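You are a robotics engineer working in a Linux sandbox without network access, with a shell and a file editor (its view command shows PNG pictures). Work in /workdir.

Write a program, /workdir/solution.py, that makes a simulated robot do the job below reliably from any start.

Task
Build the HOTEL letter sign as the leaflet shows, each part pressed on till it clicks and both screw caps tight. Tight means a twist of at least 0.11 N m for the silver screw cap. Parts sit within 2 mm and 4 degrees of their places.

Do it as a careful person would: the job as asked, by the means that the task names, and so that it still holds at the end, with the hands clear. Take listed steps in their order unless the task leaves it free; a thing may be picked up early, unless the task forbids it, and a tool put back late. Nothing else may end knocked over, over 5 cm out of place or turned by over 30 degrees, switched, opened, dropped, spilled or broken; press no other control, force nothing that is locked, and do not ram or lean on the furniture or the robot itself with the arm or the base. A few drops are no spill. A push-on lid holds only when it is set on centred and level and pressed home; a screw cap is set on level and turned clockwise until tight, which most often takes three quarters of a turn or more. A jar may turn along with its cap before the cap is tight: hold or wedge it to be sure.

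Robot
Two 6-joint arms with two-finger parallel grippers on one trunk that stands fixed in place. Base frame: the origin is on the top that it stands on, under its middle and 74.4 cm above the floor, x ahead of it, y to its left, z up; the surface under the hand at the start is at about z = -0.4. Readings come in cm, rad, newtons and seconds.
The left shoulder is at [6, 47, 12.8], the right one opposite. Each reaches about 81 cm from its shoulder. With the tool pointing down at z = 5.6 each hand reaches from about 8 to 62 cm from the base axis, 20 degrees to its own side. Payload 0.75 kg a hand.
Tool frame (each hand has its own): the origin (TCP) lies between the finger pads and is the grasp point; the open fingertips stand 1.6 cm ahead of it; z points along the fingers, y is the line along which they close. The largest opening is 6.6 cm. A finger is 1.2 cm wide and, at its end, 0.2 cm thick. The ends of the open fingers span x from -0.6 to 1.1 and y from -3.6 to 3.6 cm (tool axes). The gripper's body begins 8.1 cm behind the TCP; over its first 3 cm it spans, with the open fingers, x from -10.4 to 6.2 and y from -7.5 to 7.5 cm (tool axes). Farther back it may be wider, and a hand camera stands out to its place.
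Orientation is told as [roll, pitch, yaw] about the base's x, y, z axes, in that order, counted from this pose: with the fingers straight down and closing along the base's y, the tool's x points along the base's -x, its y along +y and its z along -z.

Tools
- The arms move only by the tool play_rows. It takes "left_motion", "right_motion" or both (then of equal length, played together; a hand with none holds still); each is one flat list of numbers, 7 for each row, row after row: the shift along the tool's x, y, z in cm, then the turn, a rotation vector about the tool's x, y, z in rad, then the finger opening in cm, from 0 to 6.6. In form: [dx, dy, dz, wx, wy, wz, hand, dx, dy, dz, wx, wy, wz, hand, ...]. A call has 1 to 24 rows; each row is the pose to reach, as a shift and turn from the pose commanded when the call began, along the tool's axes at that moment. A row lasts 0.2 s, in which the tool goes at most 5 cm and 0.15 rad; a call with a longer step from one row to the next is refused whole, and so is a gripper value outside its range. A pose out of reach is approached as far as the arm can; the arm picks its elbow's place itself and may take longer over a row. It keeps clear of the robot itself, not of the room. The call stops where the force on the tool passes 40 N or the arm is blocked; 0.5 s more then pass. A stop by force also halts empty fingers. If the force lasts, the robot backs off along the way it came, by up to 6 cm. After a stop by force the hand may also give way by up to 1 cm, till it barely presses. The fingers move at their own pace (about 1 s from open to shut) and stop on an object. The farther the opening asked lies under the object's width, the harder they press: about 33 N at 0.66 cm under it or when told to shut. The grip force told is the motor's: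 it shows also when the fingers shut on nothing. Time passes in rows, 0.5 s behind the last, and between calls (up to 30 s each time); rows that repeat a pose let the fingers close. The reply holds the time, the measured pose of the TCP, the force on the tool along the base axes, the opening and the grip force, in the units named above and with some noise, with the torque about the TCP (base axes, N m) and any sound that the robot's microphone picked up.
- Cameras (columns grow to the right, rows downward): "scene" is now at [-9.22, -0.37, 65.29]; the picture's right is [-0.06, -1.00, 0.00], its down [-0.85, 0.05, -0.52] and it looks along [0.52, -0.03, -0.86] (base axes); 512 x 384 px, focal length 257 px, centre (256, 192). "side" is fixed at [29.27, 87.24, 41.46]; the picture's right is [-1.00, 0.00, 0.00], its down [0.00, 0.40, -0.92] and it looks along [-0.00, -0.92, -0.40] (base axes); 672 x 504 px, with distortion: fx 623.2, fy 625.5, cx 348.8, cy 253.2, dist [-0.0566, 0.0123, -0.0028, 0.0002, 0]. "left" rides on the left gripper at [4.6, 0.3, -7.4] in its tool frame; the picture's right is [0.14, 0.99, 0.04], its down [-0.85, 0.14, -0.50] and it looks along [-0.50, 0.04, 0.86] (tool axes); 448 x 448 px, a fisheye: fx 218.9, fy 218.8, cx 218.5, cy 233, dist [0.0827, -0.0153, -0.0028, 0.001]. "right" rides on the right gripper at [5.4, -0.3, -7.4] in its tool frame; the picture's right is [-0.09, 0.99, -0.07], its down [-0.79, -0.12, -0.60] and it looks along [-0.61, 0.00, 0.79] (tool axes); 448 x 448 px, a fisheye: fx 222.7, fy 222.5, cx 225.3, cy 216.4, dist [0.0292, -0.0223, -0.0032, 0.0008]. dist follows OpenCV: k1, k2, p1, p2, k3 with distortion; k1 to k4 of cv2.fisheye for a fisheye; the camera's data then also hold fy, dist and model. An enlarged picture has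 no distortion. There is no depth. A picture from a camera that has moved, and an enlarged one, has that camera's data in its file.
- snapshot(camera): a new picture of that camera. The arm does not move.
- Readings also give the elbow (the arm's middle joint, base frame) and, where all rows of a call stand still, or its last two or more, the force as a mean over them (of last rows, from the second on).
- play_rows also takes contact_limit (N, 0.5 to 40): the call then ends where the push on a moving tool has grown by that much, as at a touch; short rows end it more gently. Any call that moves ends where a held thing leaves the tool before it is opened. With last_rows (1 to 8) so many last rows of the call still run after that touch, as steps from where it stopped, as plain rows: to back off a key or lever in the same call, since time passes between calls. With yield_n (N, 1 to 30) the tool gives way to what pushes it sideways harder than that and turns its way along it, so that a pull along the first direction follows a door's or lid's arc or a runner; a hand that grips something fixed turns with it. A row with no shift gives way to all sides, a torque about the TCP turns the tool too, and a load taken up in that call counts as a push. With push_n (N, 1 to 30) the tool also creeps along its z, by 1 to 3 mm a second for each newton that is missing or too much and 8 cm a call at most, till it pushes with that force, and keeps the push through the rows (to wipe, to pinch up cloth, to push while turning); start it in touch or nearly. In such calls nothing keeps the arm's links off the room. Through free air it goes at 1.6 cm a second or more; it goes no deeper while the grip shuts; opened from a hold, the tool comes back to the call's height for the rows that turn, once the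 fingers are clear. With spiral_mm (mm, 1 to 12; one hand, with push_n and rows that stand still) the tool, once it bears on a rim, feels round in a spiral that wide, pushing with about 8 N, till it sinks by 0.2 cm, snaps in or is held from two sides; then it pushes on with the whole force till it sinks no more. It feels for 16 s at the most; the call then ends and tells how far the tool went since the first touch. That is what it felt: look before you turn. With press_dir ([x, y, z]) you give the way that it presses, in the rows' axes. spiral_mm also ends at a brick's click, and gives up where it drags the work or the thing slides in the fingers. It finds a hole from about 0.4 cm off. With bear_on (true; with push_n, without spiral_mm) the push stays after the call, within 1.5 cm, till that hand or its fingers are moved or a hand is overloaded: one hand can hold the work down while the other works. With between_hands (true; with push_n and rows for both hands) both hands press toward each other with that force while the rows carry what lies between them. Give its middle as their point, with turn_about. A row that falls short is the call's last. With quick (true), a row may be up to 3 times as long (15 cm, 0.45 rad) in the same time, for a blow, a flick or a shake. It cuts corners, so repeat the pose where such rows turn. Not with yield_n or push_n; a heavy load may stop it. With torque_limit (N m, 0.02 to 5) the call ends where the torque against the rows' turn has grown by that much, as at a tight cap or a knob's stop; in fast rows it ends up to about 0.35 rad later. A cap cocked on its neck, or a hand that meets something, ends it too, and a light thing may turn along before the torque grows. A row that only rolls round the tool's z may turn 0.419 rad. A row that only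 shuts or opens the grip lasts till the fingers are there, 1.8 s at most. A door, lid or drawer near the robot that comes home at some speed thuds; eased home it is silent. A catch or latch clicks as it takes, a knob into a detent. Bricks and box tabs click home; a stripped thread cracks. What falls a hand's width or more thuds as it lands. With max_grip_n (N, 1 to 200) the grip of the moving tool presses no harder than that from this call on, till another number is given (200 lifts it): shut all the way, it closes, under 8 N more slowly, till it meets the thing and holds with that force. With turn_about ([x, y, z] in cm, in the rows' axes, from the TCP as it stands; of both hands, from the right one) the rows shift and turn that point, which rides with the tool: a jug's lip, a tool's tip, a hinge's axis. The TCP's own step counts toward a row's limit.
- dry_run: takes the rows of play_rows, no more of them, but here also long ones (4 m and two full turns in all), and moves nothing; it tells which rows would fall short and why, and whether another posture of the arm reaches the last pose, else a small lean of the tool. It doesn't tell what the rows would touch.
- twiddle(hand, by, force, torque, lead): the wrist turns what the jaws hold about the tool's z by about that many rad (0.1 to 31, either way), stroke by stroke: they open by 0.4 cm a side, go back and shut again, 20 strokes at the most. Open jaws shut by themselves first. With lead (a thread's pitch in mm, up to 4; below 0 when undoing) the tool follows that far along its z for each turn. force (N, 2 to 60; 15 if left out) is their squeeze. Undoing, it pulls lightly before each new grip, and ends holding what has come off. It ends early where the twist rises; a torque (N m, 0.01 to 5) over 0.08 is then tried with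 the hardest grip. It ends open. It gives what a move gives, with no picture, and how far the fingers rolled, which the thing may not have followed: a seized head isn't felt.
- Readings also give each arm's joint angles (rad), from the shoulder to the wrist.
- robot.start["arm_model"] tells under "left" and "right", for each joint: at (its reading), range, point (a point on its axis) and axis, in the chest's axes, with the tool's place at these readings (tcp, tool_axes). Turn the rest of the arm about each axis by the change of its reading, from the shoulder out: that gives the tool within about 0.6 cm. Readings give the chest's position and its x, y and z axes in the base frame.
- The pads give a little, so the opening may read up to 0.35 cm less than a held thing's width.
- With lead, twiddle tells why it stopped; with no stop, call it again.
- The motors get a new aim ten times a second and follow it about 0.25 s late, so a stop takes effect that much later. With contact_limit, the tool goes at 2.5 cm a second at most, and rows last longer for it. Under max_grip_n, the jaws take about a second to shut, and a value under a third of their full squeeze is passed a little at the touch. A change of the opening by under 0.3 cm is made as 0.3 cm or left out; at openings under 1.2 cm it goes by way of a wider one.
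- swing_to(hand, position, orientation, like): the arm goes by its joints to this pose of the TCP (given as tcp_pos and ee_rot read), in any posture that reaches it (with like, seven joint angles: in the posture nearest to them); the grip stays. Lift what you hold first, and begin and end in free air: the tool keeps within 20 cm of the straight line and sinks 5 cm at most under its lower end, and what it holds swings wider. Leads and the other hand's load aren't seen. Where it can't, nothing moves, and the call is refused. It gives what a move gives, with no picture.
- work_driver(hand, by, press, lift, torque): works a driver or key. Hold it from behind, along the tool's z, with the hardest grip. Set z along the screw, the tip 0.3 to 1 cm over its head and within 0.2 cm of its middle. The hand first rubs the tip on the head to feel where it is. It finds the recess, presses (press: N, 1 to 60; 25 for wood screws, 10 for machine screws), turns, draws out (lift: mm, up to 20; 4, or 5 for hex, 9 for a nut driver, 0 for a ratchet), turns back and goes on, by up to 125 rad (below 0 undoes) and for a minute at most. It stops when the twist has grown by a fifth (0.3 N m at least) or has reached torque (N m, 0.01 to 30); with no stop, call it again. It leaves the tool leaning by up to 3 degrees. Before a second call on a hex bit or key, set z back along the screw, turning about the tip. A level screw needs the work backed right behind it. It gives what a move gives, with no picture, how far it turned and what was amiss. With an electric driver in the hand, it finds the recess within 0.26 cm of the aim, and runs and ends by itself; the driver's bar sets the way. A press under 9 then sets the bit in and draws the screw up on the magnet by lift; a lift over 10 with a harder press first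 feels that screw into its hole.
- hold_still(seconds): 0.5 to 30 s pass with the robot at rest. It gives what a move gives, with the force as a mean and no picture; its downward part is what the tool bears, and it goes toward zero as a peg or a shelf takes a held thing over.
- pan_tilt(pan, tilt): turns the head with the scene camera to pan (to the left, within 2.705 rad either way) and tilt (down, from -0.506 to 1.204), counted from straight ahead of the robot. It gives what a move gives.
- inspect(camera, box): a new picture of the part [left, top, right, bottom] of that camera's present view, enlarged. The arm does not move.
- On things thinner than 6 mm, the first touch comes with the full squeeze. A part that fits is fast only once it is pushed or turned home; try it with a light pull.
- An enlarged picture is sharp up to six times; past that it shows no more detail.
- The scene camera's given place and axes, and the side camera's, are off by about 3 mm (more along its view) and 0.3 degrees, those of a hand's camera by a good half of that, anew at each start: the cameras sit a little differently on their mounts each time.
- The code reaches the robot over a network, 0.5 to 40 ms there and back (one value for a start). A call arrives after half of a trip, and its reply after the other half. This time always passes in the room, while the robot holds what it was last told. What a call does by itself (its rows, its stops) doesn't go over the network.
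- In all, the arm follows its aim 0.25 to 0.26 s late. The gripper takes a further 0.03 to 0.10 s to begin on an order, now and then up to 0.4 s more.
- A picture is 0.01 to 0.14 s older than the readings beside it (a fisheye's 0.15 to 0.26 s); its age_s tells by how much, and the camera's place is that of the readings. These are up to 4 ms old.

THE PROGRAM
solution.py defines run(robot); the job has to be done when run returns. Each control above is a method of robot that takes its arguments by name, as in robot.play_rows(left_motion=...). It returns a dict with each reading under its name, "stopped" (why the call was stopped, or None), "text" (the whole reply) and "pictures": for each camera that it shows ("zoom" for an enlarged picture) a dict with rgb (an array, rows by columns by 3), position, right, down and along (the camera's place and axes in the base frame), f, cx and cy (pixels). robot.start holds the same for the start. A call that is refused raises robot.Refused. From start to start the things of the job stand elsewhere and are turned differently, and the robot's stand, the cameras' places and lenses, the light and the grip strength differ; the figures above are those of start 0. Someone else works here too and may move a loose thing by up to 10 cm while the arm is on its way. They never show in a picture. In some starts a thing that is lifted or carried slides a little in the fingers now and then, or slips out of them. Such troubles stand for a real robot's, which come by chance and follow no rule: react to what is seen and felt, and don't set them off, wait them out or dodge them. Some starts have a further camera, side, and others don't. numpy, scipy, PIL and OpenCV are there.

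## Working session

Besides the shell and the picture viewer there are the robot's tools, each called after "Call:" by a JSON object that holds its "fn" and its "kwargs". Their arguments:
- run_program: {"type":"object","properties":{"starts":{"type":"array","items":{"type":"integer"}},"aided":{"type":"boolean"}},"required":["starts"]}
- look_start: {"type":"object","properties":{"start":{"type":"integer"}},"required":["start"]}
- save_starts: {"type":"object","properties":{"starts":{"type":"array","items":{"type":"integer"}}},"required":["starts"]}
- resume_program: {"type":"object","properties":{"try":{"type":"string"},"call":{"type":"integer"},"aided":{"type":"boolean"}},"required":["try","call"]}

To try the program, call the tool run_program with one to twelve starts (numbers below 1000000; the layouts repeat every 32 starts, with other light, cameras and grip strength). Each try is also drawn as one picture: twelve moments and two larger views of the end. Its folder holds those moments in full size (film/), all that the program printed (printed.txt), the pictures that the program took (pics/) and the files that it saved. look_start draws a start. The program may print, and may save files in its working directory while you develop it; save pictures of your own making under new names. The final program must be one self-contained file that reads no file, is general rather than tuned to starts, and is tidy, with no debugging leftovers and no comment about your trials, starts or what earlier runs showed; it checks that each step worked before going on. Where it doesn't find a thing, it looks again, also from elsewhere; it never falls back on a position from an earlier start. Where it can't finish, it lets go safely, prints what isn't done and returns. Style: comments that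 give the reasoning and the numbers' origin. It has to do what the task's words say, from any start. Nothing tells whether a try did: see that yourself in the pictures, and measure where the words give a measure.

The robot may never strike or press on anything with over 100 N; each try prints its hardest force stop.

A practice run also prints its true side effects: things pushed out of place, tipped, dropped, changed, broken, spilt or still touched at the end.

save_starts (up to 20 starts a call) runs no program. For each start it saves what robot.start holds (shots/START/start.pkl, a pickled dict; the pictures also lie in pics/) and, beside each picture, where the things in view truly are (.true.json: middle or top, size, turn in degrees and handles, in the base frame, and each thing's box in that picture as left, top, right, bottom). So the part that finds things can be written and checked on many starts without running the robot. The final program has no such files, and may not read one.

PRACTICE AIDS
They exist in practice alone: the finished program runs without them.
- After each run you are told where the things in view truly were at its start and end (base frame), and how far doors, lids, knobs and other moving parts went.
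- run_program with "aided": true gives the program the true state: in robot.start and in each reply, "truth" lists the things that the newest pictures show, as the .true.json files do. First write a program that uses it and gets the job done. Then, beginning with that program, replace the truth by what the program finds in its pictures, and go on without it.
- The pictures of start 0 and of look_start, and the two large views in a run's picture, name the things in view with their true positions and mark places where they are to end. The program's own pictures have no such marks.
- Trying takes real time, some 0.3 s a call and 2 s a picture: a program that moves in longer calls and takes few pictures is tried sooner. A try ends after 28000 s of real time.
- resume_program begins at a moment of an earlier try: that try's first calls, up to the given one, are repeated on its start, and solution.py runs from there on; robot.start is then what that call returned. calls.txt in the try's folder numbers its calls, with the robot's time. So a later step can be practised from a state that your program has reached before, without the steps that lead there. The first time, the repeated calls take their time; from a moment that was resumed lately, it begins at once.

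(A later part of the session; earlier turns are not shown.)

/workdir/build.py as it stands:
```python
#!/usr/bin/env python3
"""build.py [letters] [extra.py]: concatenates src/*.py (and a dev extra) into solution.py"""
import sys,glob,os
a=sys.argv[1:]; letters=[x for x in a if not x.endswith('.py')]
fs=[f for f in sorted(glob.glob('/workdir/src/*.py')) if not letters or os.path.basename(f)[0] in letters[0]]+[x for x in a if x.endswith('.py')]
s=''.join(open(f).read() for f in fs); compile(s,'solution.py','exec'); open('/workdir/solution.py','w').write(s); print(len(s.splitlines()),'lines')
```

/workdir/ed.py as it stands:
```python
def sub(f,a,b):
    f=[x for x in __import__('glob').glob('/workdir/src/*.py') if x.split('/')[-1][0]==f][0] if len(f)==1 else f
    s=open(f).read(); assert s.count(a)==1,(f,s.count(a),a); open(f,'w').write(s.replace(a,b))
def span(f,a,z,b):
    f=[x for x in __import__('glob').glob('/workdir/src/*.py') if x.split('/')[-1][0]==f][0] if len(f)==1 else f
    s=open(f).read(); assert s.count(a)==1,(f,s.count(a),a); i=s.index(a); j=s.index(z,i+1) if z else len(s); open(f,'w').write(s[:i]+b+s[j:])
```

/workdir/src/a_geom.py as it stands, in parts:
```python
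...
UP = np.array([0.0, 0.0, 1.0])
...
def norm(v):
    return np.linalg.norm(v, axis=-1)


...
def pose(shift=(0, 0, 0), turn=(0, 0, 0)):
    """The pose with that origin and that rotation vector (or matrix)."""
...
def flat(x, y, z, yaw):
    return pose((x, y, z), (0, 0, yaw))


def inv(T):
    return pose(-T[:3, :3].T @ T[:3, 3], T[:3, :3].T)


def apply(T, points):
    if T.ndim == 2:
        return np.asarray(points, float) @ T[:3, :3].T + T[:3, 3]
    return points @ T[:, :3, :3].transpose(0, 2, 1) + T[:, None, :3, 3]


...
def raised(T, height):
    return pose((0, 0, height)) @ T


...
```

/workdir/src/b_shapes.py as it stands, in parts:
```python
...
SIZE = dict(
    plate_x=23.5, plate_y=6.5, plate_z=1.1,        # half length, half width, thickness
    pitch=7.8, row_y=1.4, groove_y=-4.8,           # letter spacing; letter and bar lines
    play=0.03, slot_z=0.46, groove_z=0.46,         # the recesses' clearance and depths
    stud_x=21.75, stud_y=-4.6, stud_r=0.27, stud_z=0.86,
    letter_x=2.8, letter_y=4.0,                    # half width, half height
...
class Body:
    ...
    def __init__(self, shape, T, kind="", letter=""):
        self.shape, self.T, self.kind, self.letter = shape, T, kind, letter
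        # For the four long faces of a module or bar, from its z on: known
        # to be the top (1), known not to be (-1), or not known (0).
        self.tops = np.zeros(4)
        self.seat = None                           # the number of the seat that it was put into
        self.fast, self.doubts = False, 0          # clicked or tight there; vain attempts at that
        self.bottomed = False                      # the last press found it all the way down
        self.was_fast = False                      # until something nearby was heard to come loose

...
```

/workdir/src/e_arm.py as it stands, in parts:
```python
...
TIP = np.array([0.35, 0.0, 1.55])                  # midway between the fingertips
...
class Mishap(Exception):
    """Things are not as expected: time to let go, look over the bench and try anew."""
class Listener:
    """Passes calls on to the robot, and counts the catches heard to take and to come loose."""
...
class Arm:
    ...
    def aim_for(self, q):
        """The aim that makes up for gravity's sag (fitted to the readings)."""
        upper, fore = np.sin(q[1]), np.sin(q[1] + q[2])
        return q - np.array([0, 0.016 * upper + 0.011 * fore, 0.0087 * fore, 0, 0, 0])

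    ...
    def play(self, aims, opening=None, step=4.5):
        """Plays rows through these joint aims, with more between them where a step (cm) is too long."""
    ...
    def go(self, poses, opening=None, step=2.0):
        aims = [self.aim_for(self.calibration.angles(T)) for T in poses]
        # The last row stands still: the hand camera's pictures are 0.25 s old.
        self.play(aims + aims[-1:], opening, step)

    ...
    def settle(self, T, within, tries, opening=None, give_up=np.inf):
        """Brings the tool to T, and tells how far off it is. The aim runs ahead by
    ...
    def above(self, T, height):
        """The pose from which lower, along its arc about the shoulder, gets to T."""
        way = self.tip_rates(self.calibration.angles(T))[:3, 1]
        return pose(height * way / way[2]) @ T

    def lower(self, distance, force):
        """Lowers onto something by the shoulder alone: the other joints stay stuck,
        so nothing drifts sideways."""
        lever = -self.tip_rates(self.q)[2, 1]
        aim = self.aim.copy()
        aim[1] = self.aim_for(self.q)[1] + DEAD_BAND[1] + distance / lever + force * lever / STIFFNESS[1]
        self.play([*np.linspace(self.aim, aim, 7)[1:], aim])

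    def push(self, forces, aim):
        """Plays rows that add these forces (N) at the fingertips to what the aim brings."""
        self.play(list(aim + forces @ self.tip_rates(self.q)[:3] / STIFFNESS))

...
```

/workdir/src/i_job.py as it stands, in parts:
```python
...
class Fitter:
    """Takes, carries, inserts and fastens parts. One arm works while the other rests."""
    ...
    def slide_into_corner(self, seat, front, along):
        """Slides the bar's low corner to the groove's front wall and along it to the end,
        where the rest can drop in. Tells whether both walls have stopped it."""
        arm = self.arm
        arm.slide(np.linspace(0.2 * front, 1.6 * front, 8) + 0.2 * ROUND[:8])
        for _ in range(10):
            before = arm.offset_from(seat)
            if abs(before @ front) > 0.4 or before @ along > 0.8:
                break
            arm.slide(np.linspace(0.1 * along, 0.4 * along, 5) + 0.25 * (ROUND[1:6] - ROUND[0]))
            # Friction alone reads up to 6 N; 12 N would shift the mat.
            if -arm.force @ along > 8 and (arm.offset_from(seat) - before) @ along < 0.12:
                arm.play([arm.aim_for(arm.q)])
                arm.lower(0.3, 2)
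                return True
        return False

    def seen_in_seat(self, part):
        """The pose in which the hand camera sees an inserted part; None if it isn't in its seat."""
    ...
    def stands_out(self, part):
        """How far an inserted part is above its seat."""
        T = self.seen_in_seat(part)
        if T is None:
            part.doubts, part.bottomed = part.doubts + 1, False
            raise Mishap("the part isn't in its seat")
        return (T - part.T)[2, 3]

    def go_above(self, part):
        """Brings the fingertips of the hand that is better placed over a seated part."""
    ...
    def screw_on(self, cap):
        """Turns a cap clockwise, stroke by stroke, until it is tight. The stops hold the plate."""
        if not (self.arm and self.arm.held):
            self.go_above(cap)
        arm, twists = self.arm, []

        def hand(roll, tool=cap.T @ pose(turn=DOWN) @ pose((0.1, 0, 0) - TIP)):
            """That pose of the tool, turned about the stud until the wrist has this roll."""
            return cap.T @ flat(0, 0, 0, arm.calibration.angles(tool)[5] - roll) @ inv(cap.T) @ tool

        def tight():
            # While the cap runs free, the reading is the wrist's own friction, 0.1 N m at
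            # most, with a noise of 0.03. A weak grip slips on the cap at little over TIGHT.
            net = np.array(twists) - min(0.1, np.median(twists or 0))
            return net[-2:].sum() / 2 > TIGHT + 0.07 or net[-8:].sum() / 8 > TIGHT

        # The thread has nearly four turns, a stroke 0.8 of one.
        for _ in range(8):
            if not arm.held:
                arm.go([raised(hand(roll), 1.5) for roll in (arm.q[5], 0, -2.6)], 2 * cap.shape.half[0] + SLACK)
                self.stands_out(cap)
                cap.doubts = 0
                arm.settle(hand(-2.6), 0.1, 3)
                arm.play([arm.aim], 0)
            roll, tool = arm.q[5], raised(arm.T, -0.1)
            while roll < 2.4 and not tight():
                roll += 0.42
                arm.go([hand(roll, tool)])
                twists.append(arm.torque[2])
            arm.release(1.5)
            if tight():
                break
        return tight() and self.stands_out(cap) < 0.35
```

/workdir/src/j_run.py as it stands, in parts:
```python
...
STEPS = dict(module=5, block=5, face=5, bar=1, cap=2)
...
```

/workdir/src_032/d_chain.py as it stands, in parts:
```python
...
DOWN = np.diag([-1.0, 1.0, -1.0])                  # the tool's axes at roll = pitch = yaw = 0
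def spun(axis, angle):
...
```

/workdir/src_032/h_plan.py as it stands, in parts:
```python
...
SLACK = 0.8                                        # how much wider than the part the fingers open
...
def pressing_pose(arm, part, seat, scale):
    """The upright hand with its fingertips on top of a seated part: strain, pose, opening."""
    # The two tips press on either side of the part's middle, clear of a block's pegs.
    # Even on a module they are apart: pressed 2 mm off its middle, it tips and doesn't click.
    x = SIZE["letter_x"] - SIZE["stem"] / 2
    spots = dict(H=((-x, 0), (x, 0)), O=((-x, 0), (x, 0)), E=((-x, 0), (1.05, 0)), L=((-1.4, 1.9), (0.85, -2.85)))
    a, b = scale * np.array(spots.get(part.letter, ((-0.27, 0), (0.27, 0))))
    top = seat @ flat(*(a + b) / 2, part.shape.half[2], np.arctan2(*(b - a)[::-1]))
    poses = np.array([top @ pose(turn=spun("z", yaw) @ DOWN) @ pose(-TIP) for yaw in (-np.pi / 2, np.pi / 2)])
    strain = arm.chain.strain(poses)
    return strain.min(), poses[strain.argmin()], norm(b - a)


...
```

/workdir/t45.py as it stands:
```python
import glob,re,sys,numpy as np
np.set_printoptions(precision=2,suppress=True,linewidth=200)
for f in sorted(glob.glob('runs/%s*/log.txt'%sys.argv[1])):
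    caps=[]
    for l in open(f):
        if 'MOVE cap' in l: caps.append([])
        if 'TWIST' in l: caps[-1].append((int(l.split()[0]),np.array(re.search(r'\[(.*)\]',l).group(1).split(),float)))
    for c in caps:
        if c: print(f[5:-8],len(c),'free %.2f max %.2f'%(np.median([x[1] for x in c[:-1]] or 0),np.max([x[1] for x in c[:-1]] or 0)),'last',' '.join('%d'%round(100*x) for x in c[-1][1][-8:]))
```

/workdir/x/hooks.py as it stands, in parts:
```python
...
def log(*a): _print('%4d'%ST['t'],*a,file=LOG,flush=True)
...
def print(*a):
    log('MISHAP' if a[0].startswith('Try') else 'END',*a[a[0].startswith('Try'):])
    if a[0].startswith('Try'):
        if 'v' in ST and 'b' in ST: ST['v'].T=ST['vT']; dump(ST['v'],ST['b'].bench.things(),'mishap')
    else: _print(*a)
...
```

View /workdir/v/a.png

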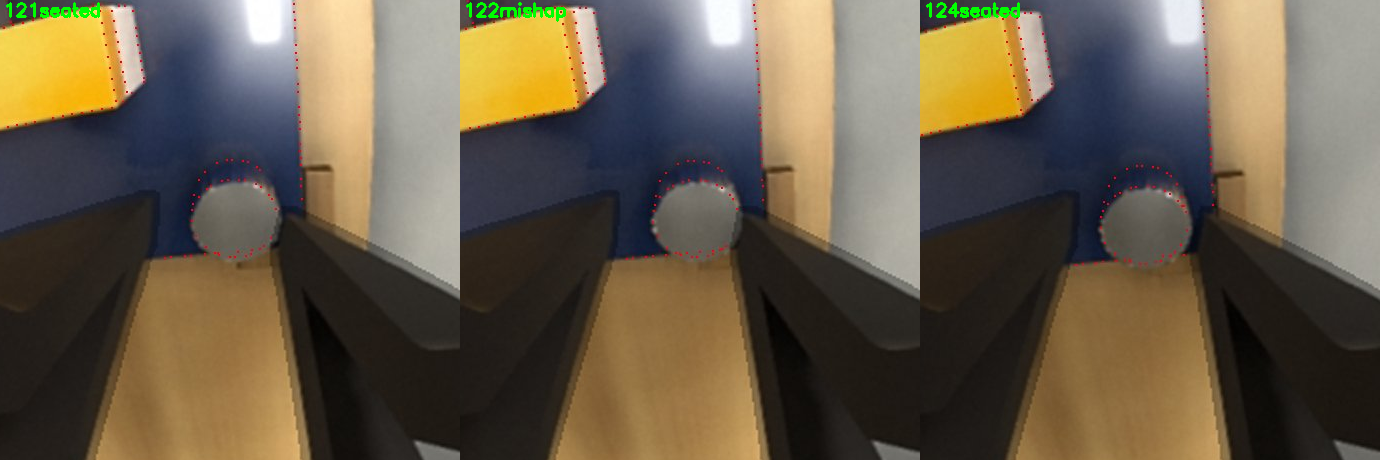

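```bash
cd /workdir && for r in 022 024 025 026 029 031; do python3 t45.py $r 2>/dev/null; done > /tmp/caps.txt; wc -l /tmp/caps.txt; awk '$2<4 || $2>6' /tmp/caps.txt; python3 - <<'E'
from ed import *
span('i','''        arm, twists = self.arm, []''','''        def hand(''','''        arm, earlier, width = self.arm, len(cap.twists), 2 * cap.shape.half[0]

''')
sub('i','net = np.array(twists) - min(0.1, np.median(twists or 0))','net = np.array(cap.twists[earlier:]) - min(0.1, np.median(cap.twists[:24] or 0))')
span('i','''        for _ in range(8):
            if not arm.held:''','''            roll, tool = arm.q[5]''','''        for _ in range(10):
            if not arm.held:
                arm.go([raised(hand(roll), 1.6) for roll in (arm.q[5], 0, -2.6)], width + SLACK)
                arm.settle(raised(hand(-2.6), 1.6), 0.25, 2)
                self.stands_out(cap)
                cap.doubts = 0
                if arm.settle(hand(-2.6), 0.1, 3, give_up=0.6) > 0.35:
                    continue                       # a finger has come down on top of it
                arm.play([arm.aim], 0)
                if arm.width < width - 0.35:
                    raise Mishap("the fingers didn't get the cap")
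''')
sub('i','                twists.append(','                cap.twists.append(')
sub('b','''        self.was_fast = False  ''','''        self.twists = []                           # the torques read while a cap was turned
        self.was_fast = False  ''')
E
sed -n '/def screw_on/,$p' src/i_job.py
```

```text
97 /tmp/caps.txt
024_start46 7 free 0.06 max 0.13 last 3 7 11 7 8 8 25 33
025_start51 2 free 0.01 max 0.06 last 9 6 2 6 2 6 0 4
    def screw_on(self, cap):
        """Turns a cap clockwise, stroke by stroke, until it is tight. The stops hold the plate."""
        if not (self.arm and self.arm.held):
            self.go_above(cap)
        arm, earlier, width = self.arm, len(cap.twists), 2 * cap.shape.half[0]

        def hand(roll, tool=cap.T @ pose(turn=DOWN) @ pose((0.1, 0, 0) - TIP)):
            """That pose of the tool, turned about the stud until the wrist has this roll."""
            return cap.T @ flat(0, 0, 0, arm.calibration.angles(tool)[5] - roll) @ inv(cap.T) @ tool

        def tight():
            # While the cap runs free, the reading is the wrist's own friction, 0.1 N m at
            # most, with a noise of 0.03. A weak grip slips on the cap at little over TIGHT.
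            net = np.array(cap.twists[earlier:]) - min(0.1, np.median(cap.twists[:24] or 0))
            return net[-2:].sum() / 2 > TIGHT + 0.07 or net[-8:].sum() / 8 > TIGHT

        # The thread has nearly four turns, a stroke 0.8 of one.
        for _ in range(10):
            if not arm.held:
                arm.go([raised(hand(roll), 1.6) for roll in (arm.q[5], 0, -2.6)], width + SLACK)
                arm.settle(raised(hand(-2.6), 1.6), 0.25, 2)
                self.stands_out(cap)
                cap.doubts = 0
                if arm.settle(hand(-2.6), 0.1, 3, give_up=0.6) > 0.35:
                    continue                       # a finger has come down on top of it
                arm.play([arm.aim], 0)
                if arm.width < width - 0.35:
                    raise Mishap("the fingers didn't get the cap")
            roll, tool = arm.q[5], raised(arm.T, -0.1)
            while roll < 2.4 and not tight():
                roll += 0.42
                arm.go([hand(roll, tool)])
                cap.twists.append(arm.torque[2])
            arm.release(1.5)
            if tight():
                break
        return tight() and self.stands_out(cap) < 0.35
```

```bash
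cd /workdir && cat > t47.py <<'E'
import glob,re,sys,collections
tot=collections.Counter()
for f in sorted(glob.glob('runs/02[2-9]*/log.txt')+glob.glob('runs/03*/log.txt')):
    L=open(f).readlines(); mv=None
    for i,l in enumerate(L):
        if 'MOVE' in l:
            mv=l.split()[2:5]; j=i
            if ' seat ' in l and mv[0]=='block': tot[mv[1]]+=1
        if 'HEARD' in l and 'pop' in l:
            st=[x for x in L[j:i] if 'STANDS' in x]
            seq=[]
            for x in L[max(j,i-5):i+5]:
                if 'HEARD' in x: seq.append(x.split('HEARD')[1].split('None')[0].strip().replace(' ','+').upper()+'[%s]'%','.join('%d'%float(v) for v in x.split('[')[-1].strip(']\n').split()))
                elif 'push' in x: seq.append('p'+x.split()[2])
                elif 'lower' in x: seq.append('low')
                elif 'SURVEY' in x: break
            print(f[5:-8].replace('_start','_'),*mv,re.sub(r'\s+',' ',st[-1].split('[')[-1].strip(']\n')).replace('0.','.') if st else '','|',*seq)
print(tot)
E
python3 t47.py
```

```text
024_44 block L right  .04 . .15 -. .01 -.01 | low low p18 SNAP,+POP[0,3,21] SNAP[0,0,-2]
024_50 block L right .04 .01 .13 . .01 .  | low low p18 SNAP,+POP[1,3,25] SNAP[2,5,22]
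025_60 block O left  .01 -.01 .13 . .01 .01 | low p18 SNAP[0,0,23] p24 POP[-1,0,0] SNAP[0,0,0]
029_70 block O left  .03 -.01 .12 .01 .01 .01 | low low p18 SNAP,+POP[1,-1,25] SNAP[-1,3,29]
029_85 face H right  | POP[0,0,1] low
031_72 block O left  .03 .04 .14 . . -.01 | low low p18 SNAP,+POP[2,0,23] SNAP[2,-4,23]
031_76 block H left  .05 .03 .11 -. . .  | low low SNAP[1,2,16] p18 POP[-1,1,0] SNAP[0,0,0]
031_85 block E right  .02 -.03 .11 -. -. .  | low low SNAP,+POP[-3,0,18] SNAP[-3,-3,22]
031_87 block O left -.05 -.01 .13 -.01 -.01 -.  | low low SNAP[0,0,15] p18 POP[0,0,-1] SNAP[-1,1,0]
032_103 block H left  .06 .02 .2 .01 -. -.  | low low p18 SNAP,+POP[2,0,25] SNAP[0,0,-1]
033_115 block E right  .03 -.04 .14 -.01 . .  | low low p18 SNAP,+POP[-1,3,25] SNAP[0,0,-1]
033_115 block L right  .03 -.02 .2 -. . .  | low low p18 SNAP,+POP[0,3,24] SNAP[0,0,-1]
033_126 block H left  .03 .06 .16 -. -. .  | low low SNAP[0,-1,16] p18 POP[0,0,0] SNAP[-1,2,1]
034_108 block H left .07 .05 .13 . .01 .01 | low low SNAP[2,-2,16] p18 POP[-1,1,0] SNAP[0,0,-1]
034_112 block L right .05 .01 .13 . . .01 | low low p18 SNAP,+POP[0,2,21] SNAP[0,0,-3]
034_112 block E right  .01 -.05 .1 -. -. .  | low low SNAP[-2,1,17] p18 POP[0,0,-1] SNAP[0,-1,0]
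Counter({'E': 97, 'O': 96, 'H': 95, 'L': 93, 'T': 93})
```

```bash
cd /workdir && cat > x/pop.py <<'E'


SPOT=[None]
_pp=pressing_pose
def pressing_pose(arm, part, seat, scale):
    if part.kind!='block' or SPOT[0] is None: return _pp(arm,part,seat,scale)
    a,b=scale*np.array(SPOT[0])
    top = seat @ flat(*(a + b) / 2, part.shape.half[2], np.arctan2(*(b - a)[::-1]))
    poses = np.array([top @ pose(turn=spun("z", yaw) @ DOWN) @ pose(-TIP) for yaw in (-np.pi / 2, np.pi / 2)])
    strain = arm.chain.strain(poses)
    return strain.min(), poses[strain.argmin()], norm(b - a)
_ph=Fitter.press_home
Listener.pops=property(lambda s:0,lambda s,v:None)
def probe(s,part):
    tool=s.go_above(part); arm=s.arm; s.seen_in_seat(part)
    arm.settle(arm.above(tool,.35),.2,3); arm.lower(.2,3); aim,force=arm.aim_for(arm.q),3
    for goal in (18,24,28):
        arm.push(-np.outer(np.r_[np.linspace(force, goal, 4)[1:], goal], UP), aim); force=goal
    log('   AT',apply(inv(part.T)@arm.T,TIP))
    arm.push(-np.outer(np.linspace(force, 0, 4)[1:], UP), aim); arm.go([raised(tool, 2.6)])
def press_home(s,part,clicks):
    if part.kind!='block' or part.letter=='T': return _ph(s,part,clicks)
    stem=((-1.85,-1.2),(-1.85,1.2))
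    try:
        SPOT[0]=stem; log('TEST click at stem',part.letter); _ph(s,part,clicks)
        if s.robot.clicks:
            log('TEST probe stem'); probe(s,part)
            SPOT[0]=None; log('TEST probe usual'); probe(s,part)
            if part.letter in 'HO': SPOT[0]=((1.85,-1.2),(1.85,1.2)); log('TEST probe far'); probe(s,part)
    finally: SPOT[0]=None
    if not s.robot.clicks: log('TEST click usual'); part.doubts=0; _ph(s,part,clicks)
Fitter.press_home=press_home
for k in ('face','bar','cap'): STEPS[k]=0
E
./build.py x/hooks.py x/pop.py
```

```text
2375 lines
```

Call:
{"fn": "run_program", "kwargs": {"starts": [112,115], "aided": true}}

```text
start 112: the program ran to its end; ended at 1001 s after 549 calls; force stops 0; side effects: none; picture: runs/035_start112/film.png
truly, at the start (base frame, cm): grey light module middle [48.9, 31.1, 1.4], turned -82.0 degrees; grey light module middle [48.4, 16.7, 1.5], turned -170.0 degrees; grey light module middle [46.3, 9.0, 1.4], turned -22.0 degrees; grey light module middle [44.8, 18.1, 1.4], turned -10.0 degrees; grey light module middle [51.5, 7.1, 1.4], turned -84.0 degrees; white letter h block middle [42.3, 25.5, 2.1], turned 171.0 degrees; white letter o block middle [41.6, 5.1, 2.1], turned 56.0 degrees; white letter t block middle [43.5, -1.9, 2.1], turned 105.0 degrees; white letter e block middle [38.9, 37.3, 1.2], turned -99.0 degrees; white letter l block middle [41.0, 13.0, 2.1], turned 71.0 degrees; yellow letter h face middle [49.9, -36.2, 1.3], turned -33.0 degrees; yellow letter o face middle [43.3, -9.8, 1.3], turned -49.0 degrees; yellow letter t face middle [44.5, -27.7, 1.3], turned -26.0 degrees; yellow letter e face middle [34.1, -43.6, 0.9], turned -107.0 degrees; yellow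 letter l face middle [42.4, -19.7, 1.3], turned -86.0 degrees; red light bar middle [51.4, -19.5, 1.6], turned 114.0 degrees
truly, at the end (base frame, cm): grey light module middle [30.5, -3.8, 2.2], turned 95.0 degrees; grey light module middle [29.2, 12.5, 2.2], turned 94.0 degrees; grey light module middle [29.8, 5.2, 2.2], turned 94.0 degrees; grey light module middle [31.4, -16.7, 2.2], turned 95.0 degrees; grey light module middle [30.9, -9.4, 2.2], turned 95.0 degrees; white letter h block middle [29.4, 10.8, 3.2], turned -85.0 degrees; white letter o block middle [29.9, 3.5, 3.2], turned 95.0 degrees; white letter t block middle [30.5, -3.8, 3.2], turned -84.0 degrees; white letter e block middle [31.0, -11.1, 3.2], turned -85.0 degrees; white letter l block middle [31.5, -18.4, 3.2], turned -85.0 degrees; yellow letter h face middle [49.9, -36.2, 1.3], turned -33.0 degrees; yellow letter o face middle [43.3, -9.8, 1.3], turned -49.0 degrees; yellow letter t face middle [44.5, -27.7, 1.3], turned -26.0 degrees; yellow letter e face middle [34.1, -43.6, 0.9], turned -107.0 degrees; yellow letter l face middle [42.4, -19.7, 1.3], turned -86.0 degrees; red light bar middle [51.5, -19.5, 1.6], turned 114.0 degrees
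The sign is built.

start 115: the program ran to its end; ended at 799 s after 461 calls; force stops 0; side effects: none; picture: runs/035_start115/film.png
truly, at the start (base frame, cm): grey light module middle [43.7, 40.0, 0.6], turned 138.0 degrees; grey light module middle [44.2, 22.4, 1.5], turned 132.0 degrees; grey light module middle [47.8, 16.8, 1.5], turned -49.0 degrees; grey light module middle [46.9, 5.1, 1.5], turned -4.0 degrees; grey light module middle [49.7, -2.1, 1.5], turned 35.0 degrees; white letter h block middle [39.3, 16.6, 2.2], turned -135.0 degrees; white letter o block middle [40.1, -0.7, 2.2], turned 100.0 degrees; white letter t block middle [38.3, 8.3, 2.2], turned 82.0 degrees; white letter e block middle [51.0, 30.3, 2.0], turned -65.0 degrees; white letter l block middle [31.8, 28.3, 2.2], turned 13.0 degrees; yellow letter h face middle [41.2, -18.6, 1.3], turned 68.0 degrees; yellow letter o face middle [39.7, -9.9, 1.3], turned 77.0 degrees; yellow letter t face middle [21.6, -33.5, 1.3], turned 16.0 degrees; yellow letter e face middle [39.3, -25.3, 1.3], turned -114.0 degrees; yellow letter l face middle [39.4, -35.8, 1.3], turned 119.0 degrees; red light bar middle [48.7, -15.8, 1.4], turned 84.0 degrees
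truly, at the end (base frame, cm): grey light module middle [26.1, 7.7, 2.2], turned 94.0 degrees; grey light module middle [26.7, -1.8, 2.2], turned -86.0 degrees; grey light module middle [25.6, 15.3, 2.2], turned 94.0 degrees; grey light module middle [27.6, -15.4, 2.2], turned 94.0 degrees; grey light module middle [27.1, -7.7, 2.2], turned 94.0 degrees; white letter h block middle [25.8, 13.5, 3.3], turned -86.0 degrees; white letter o block middle [26.2, 5.8, 3.3], turned 95.0 degrees; white letter t block middle [26.7, -1.8, 3.3], turned -86.0 degrees; white letter e block middle [27.2, -9.5, 3.3], turned -85.0 degrees; white letter l block middle [27.7, -17.2, 3.3], turned -85.0 degrees; yellow letter h face middle [41.2, -18.6, 1.3], turned 69.0 degrees; yellow letter o face middle [39.7, -10.0, 1.3], turned 77.0 degrees; yellow letter t face middle [21.6, -33.5, 1.3], turned 16.0 degrees; yellow letter e face middle [39.3, -25.3, 1.3], turned -114.0 degrees; yellow letter l face middle [39.4, -35.9, 1.3], turned 119.0 degrees; red light bar middle [48.7, -15.8, 1.4], turned 84.0 degrees
The sign is built.
```

```bash
cd /workdir && ./build.py x/hooks.py; cat > t48.py <<'E'
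import glob,re,sys
for f in sorted(glob.glob('runs/%s*/log.txt'%sys.argv[1])):
    on=False
    for l in open(f):
        if 'MOVE' in l: on=False
        if 'TEST' in l: on=True; print('\n'+l.strip(),end=' ')
        elif not on: continue
        elif 'HEARD' in l: print(l.split('HEARD')[1].split('None')[0].strip().upper(),end=' ')
        elif 'push' in l: print('p%s(%d)'%(l.split()[2],float(l.split('[')[-1].strip(']\n').split()[2])),end=' ')
        elif 'AT' in l or 'STANDS' in l: print('['+' '.join(l.split('[')[-1].replace('0.','.').split()),end=' ')
        elif 'MISHAP' in l: print(l.strip()[:60],end=' ')
E
python3 t48.py 035
```

```text
2342 lines

584 TEST click at stem O [. . .13 -. -. .01] SNAP p18(20) p0(0) 
595 TEST probe stem [-.03 -.02 .01 -. -. .01] p18(19) p24(26) p28(31) [-1.82 -.06 1.05] p0(0) 
608 TEST probe usual [.01 .03 .02 .01 . .01] p18(16) p24(26) p28(28) [-.06 -.02 1.05] p0(0) 
622 TEST probe far [-.02 -.02 .02 .01 . .01] p18(16) p24(27) p28(31) [1.77 .05 1.1 ] p0(-1) [-.01 -.02 .01 . . .01] 
666 TEST click at stem H [-.02 -.01 .14 . -. .01] p18(21) p24(25) SNAP p29(29) p0(0) 
681 TEST probe stem [. .01 .01 . -. .01] p18(18) p24(26) p28(29) [-1.67 -.15 1.08] p0(3) 
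693 TEST probe usual [-. . .02 -. -.01 .01] p18(20) p24(26) p28(27) [-.05 -.04 1.08] p0(2) 
707 TEST probe far [-. . .04 .01 -. .01] p18(19) p24(26) p28(29) [1.86 .01 1.07] p0(3) [-. -. .02 . . .01] 
849 TEST click at stem L [.07 .01 .12 . -. .01] p18(18) SNAP p24(30) p0(1) 
862 TEST probe stem [.04 .01 .01 . -. .01] p18(20) p24(25) p28(30) [-1.82 .1 1.05] p0(3) 
874 TEST probe usual [.01 .01 .01 -. . .01] p18(18) p24(25) p28(31) [-.27 -.43 1.07] p0(3) [.02 .01 .01 -. . .01] 
958 TEST click at stem E [.02 -.01 .12 -. . -. ] SNAP p18(19) p0(0) 
970 TEST probe stem [.01 .02 . -. . .01] p18(21) p24(28) p28(33) [-1.79 .17 1.11] p0(2) 
983 TEST probe usual [.01 . -.03 -.01 . .01] p18(19) p24(24) p28(29) [-.53 .04 1.06] p0(0) [.01 -. -.02 -. -.01 .01] 
374 TEST click at stem H [.06 -. .17 -.01 . .01] p18(21) SNAP p24(27) p0(0) 
387 TEST probe stem [.02 -.02 .04 -. . .02] p18(20) p24(25) p28(32) [-2.01 -.07 1.25] p0(0) 
399 TEST probe usual [.02 .03 .05 . . .01] p18(18) p24(27) p28(29) [-.08 .02 1.24] p0(3) 
414 TEST probe far [.01 -.02 .04 -.01 . .02] p18(20) p24(24) p28(32) [1.82 -.05 1.2 ] p0(0) [.02 -.02 .03 -. . .02] 
518 TEST click at stem O [-.05 .02 .18 -. -.01 -. ] p18(18) p24(24) SNAP p29(27) p0(-1) 
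533 TEST probe stem [-.03 .01 .07 . -.01 .01] p18(18) p24(27) p28(28) [-1.85 -.05 1.17] p0(-1) 
545 TEST probe usual [.01 -.02 .06 -. -. .01] p18(18) p24(22) p28(27) [.03 .05 1.15] p0(0) 
559 TEST probe far [.03 -.03 .04 .01 . .02] p18(21) p24(26) p28(34) [1.77 -. 1.39] p0(0) [.04 -.03 .06 .01 . .02] 
648 TEST click at stem E [.03 -.03 .15 . . . ] p18(19) SNAP p24(25) p0(0) 
661 TEST probe stem [.02 .01 .03 . . .03] p18(19) p24(23) p28(29) [-1.93 . 1.16] p0(2) 
675 TEST probe usual [.03 .01 -.03 -. -.01 .02] p18(20) p24(26) p28(30) [-.37 .11 1.12] p0(0) [.02 . .01 -.01 -. .02] 
757 TEST click at stem L [.05 .02 .13 . -. .01] SNAP p18(18) p0(3) 
769 TEST probe stem [.01 .01 .01 .01 . .02] p18(16) p24(21) p28(27) [-1.92 .08 1.14] p0(1) 
781 TEST probe usual [.03 .02 .05 -.01 .01 .02] p18(20) p24(27) p28(29) [-.32 -.52 1.17] p0(4) [.03 .03 .05 -.01 .01 .02] 
```

```bash
cd /workdir && python3 - <<'E'
from ed import *
span('h','''    # The two tips press on either side of the part's middle''','''    top = seat @ flat''','''    # The two tips press on either side of the catch: of the part's middle or, on a block, of its
    # module. Even on a module they are apart: pressed 2 mm off its middle, it tips and doesn't click.
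    x, spots = SIZE["letter_x"] - SIZE["stem"] / 2, np.array([(-0.27, 0), (0.27, 0)])
    if part.letter not in ("", "T"):
        wide = dict(H=((-x, 0), (x, 0)), O=((-x, 0), (x, 0)), E=((-x, 0), (1.05, 0)), L=((-1.4, 1.9), (0.85, -2.85)))
        spots = spots - (x, 0) if part.kind == "block" else np.array(wide[part.letter])
    a, b = scale * spots
''')
E
./build.py x/hooks.py
```

```text
2344 lines
```

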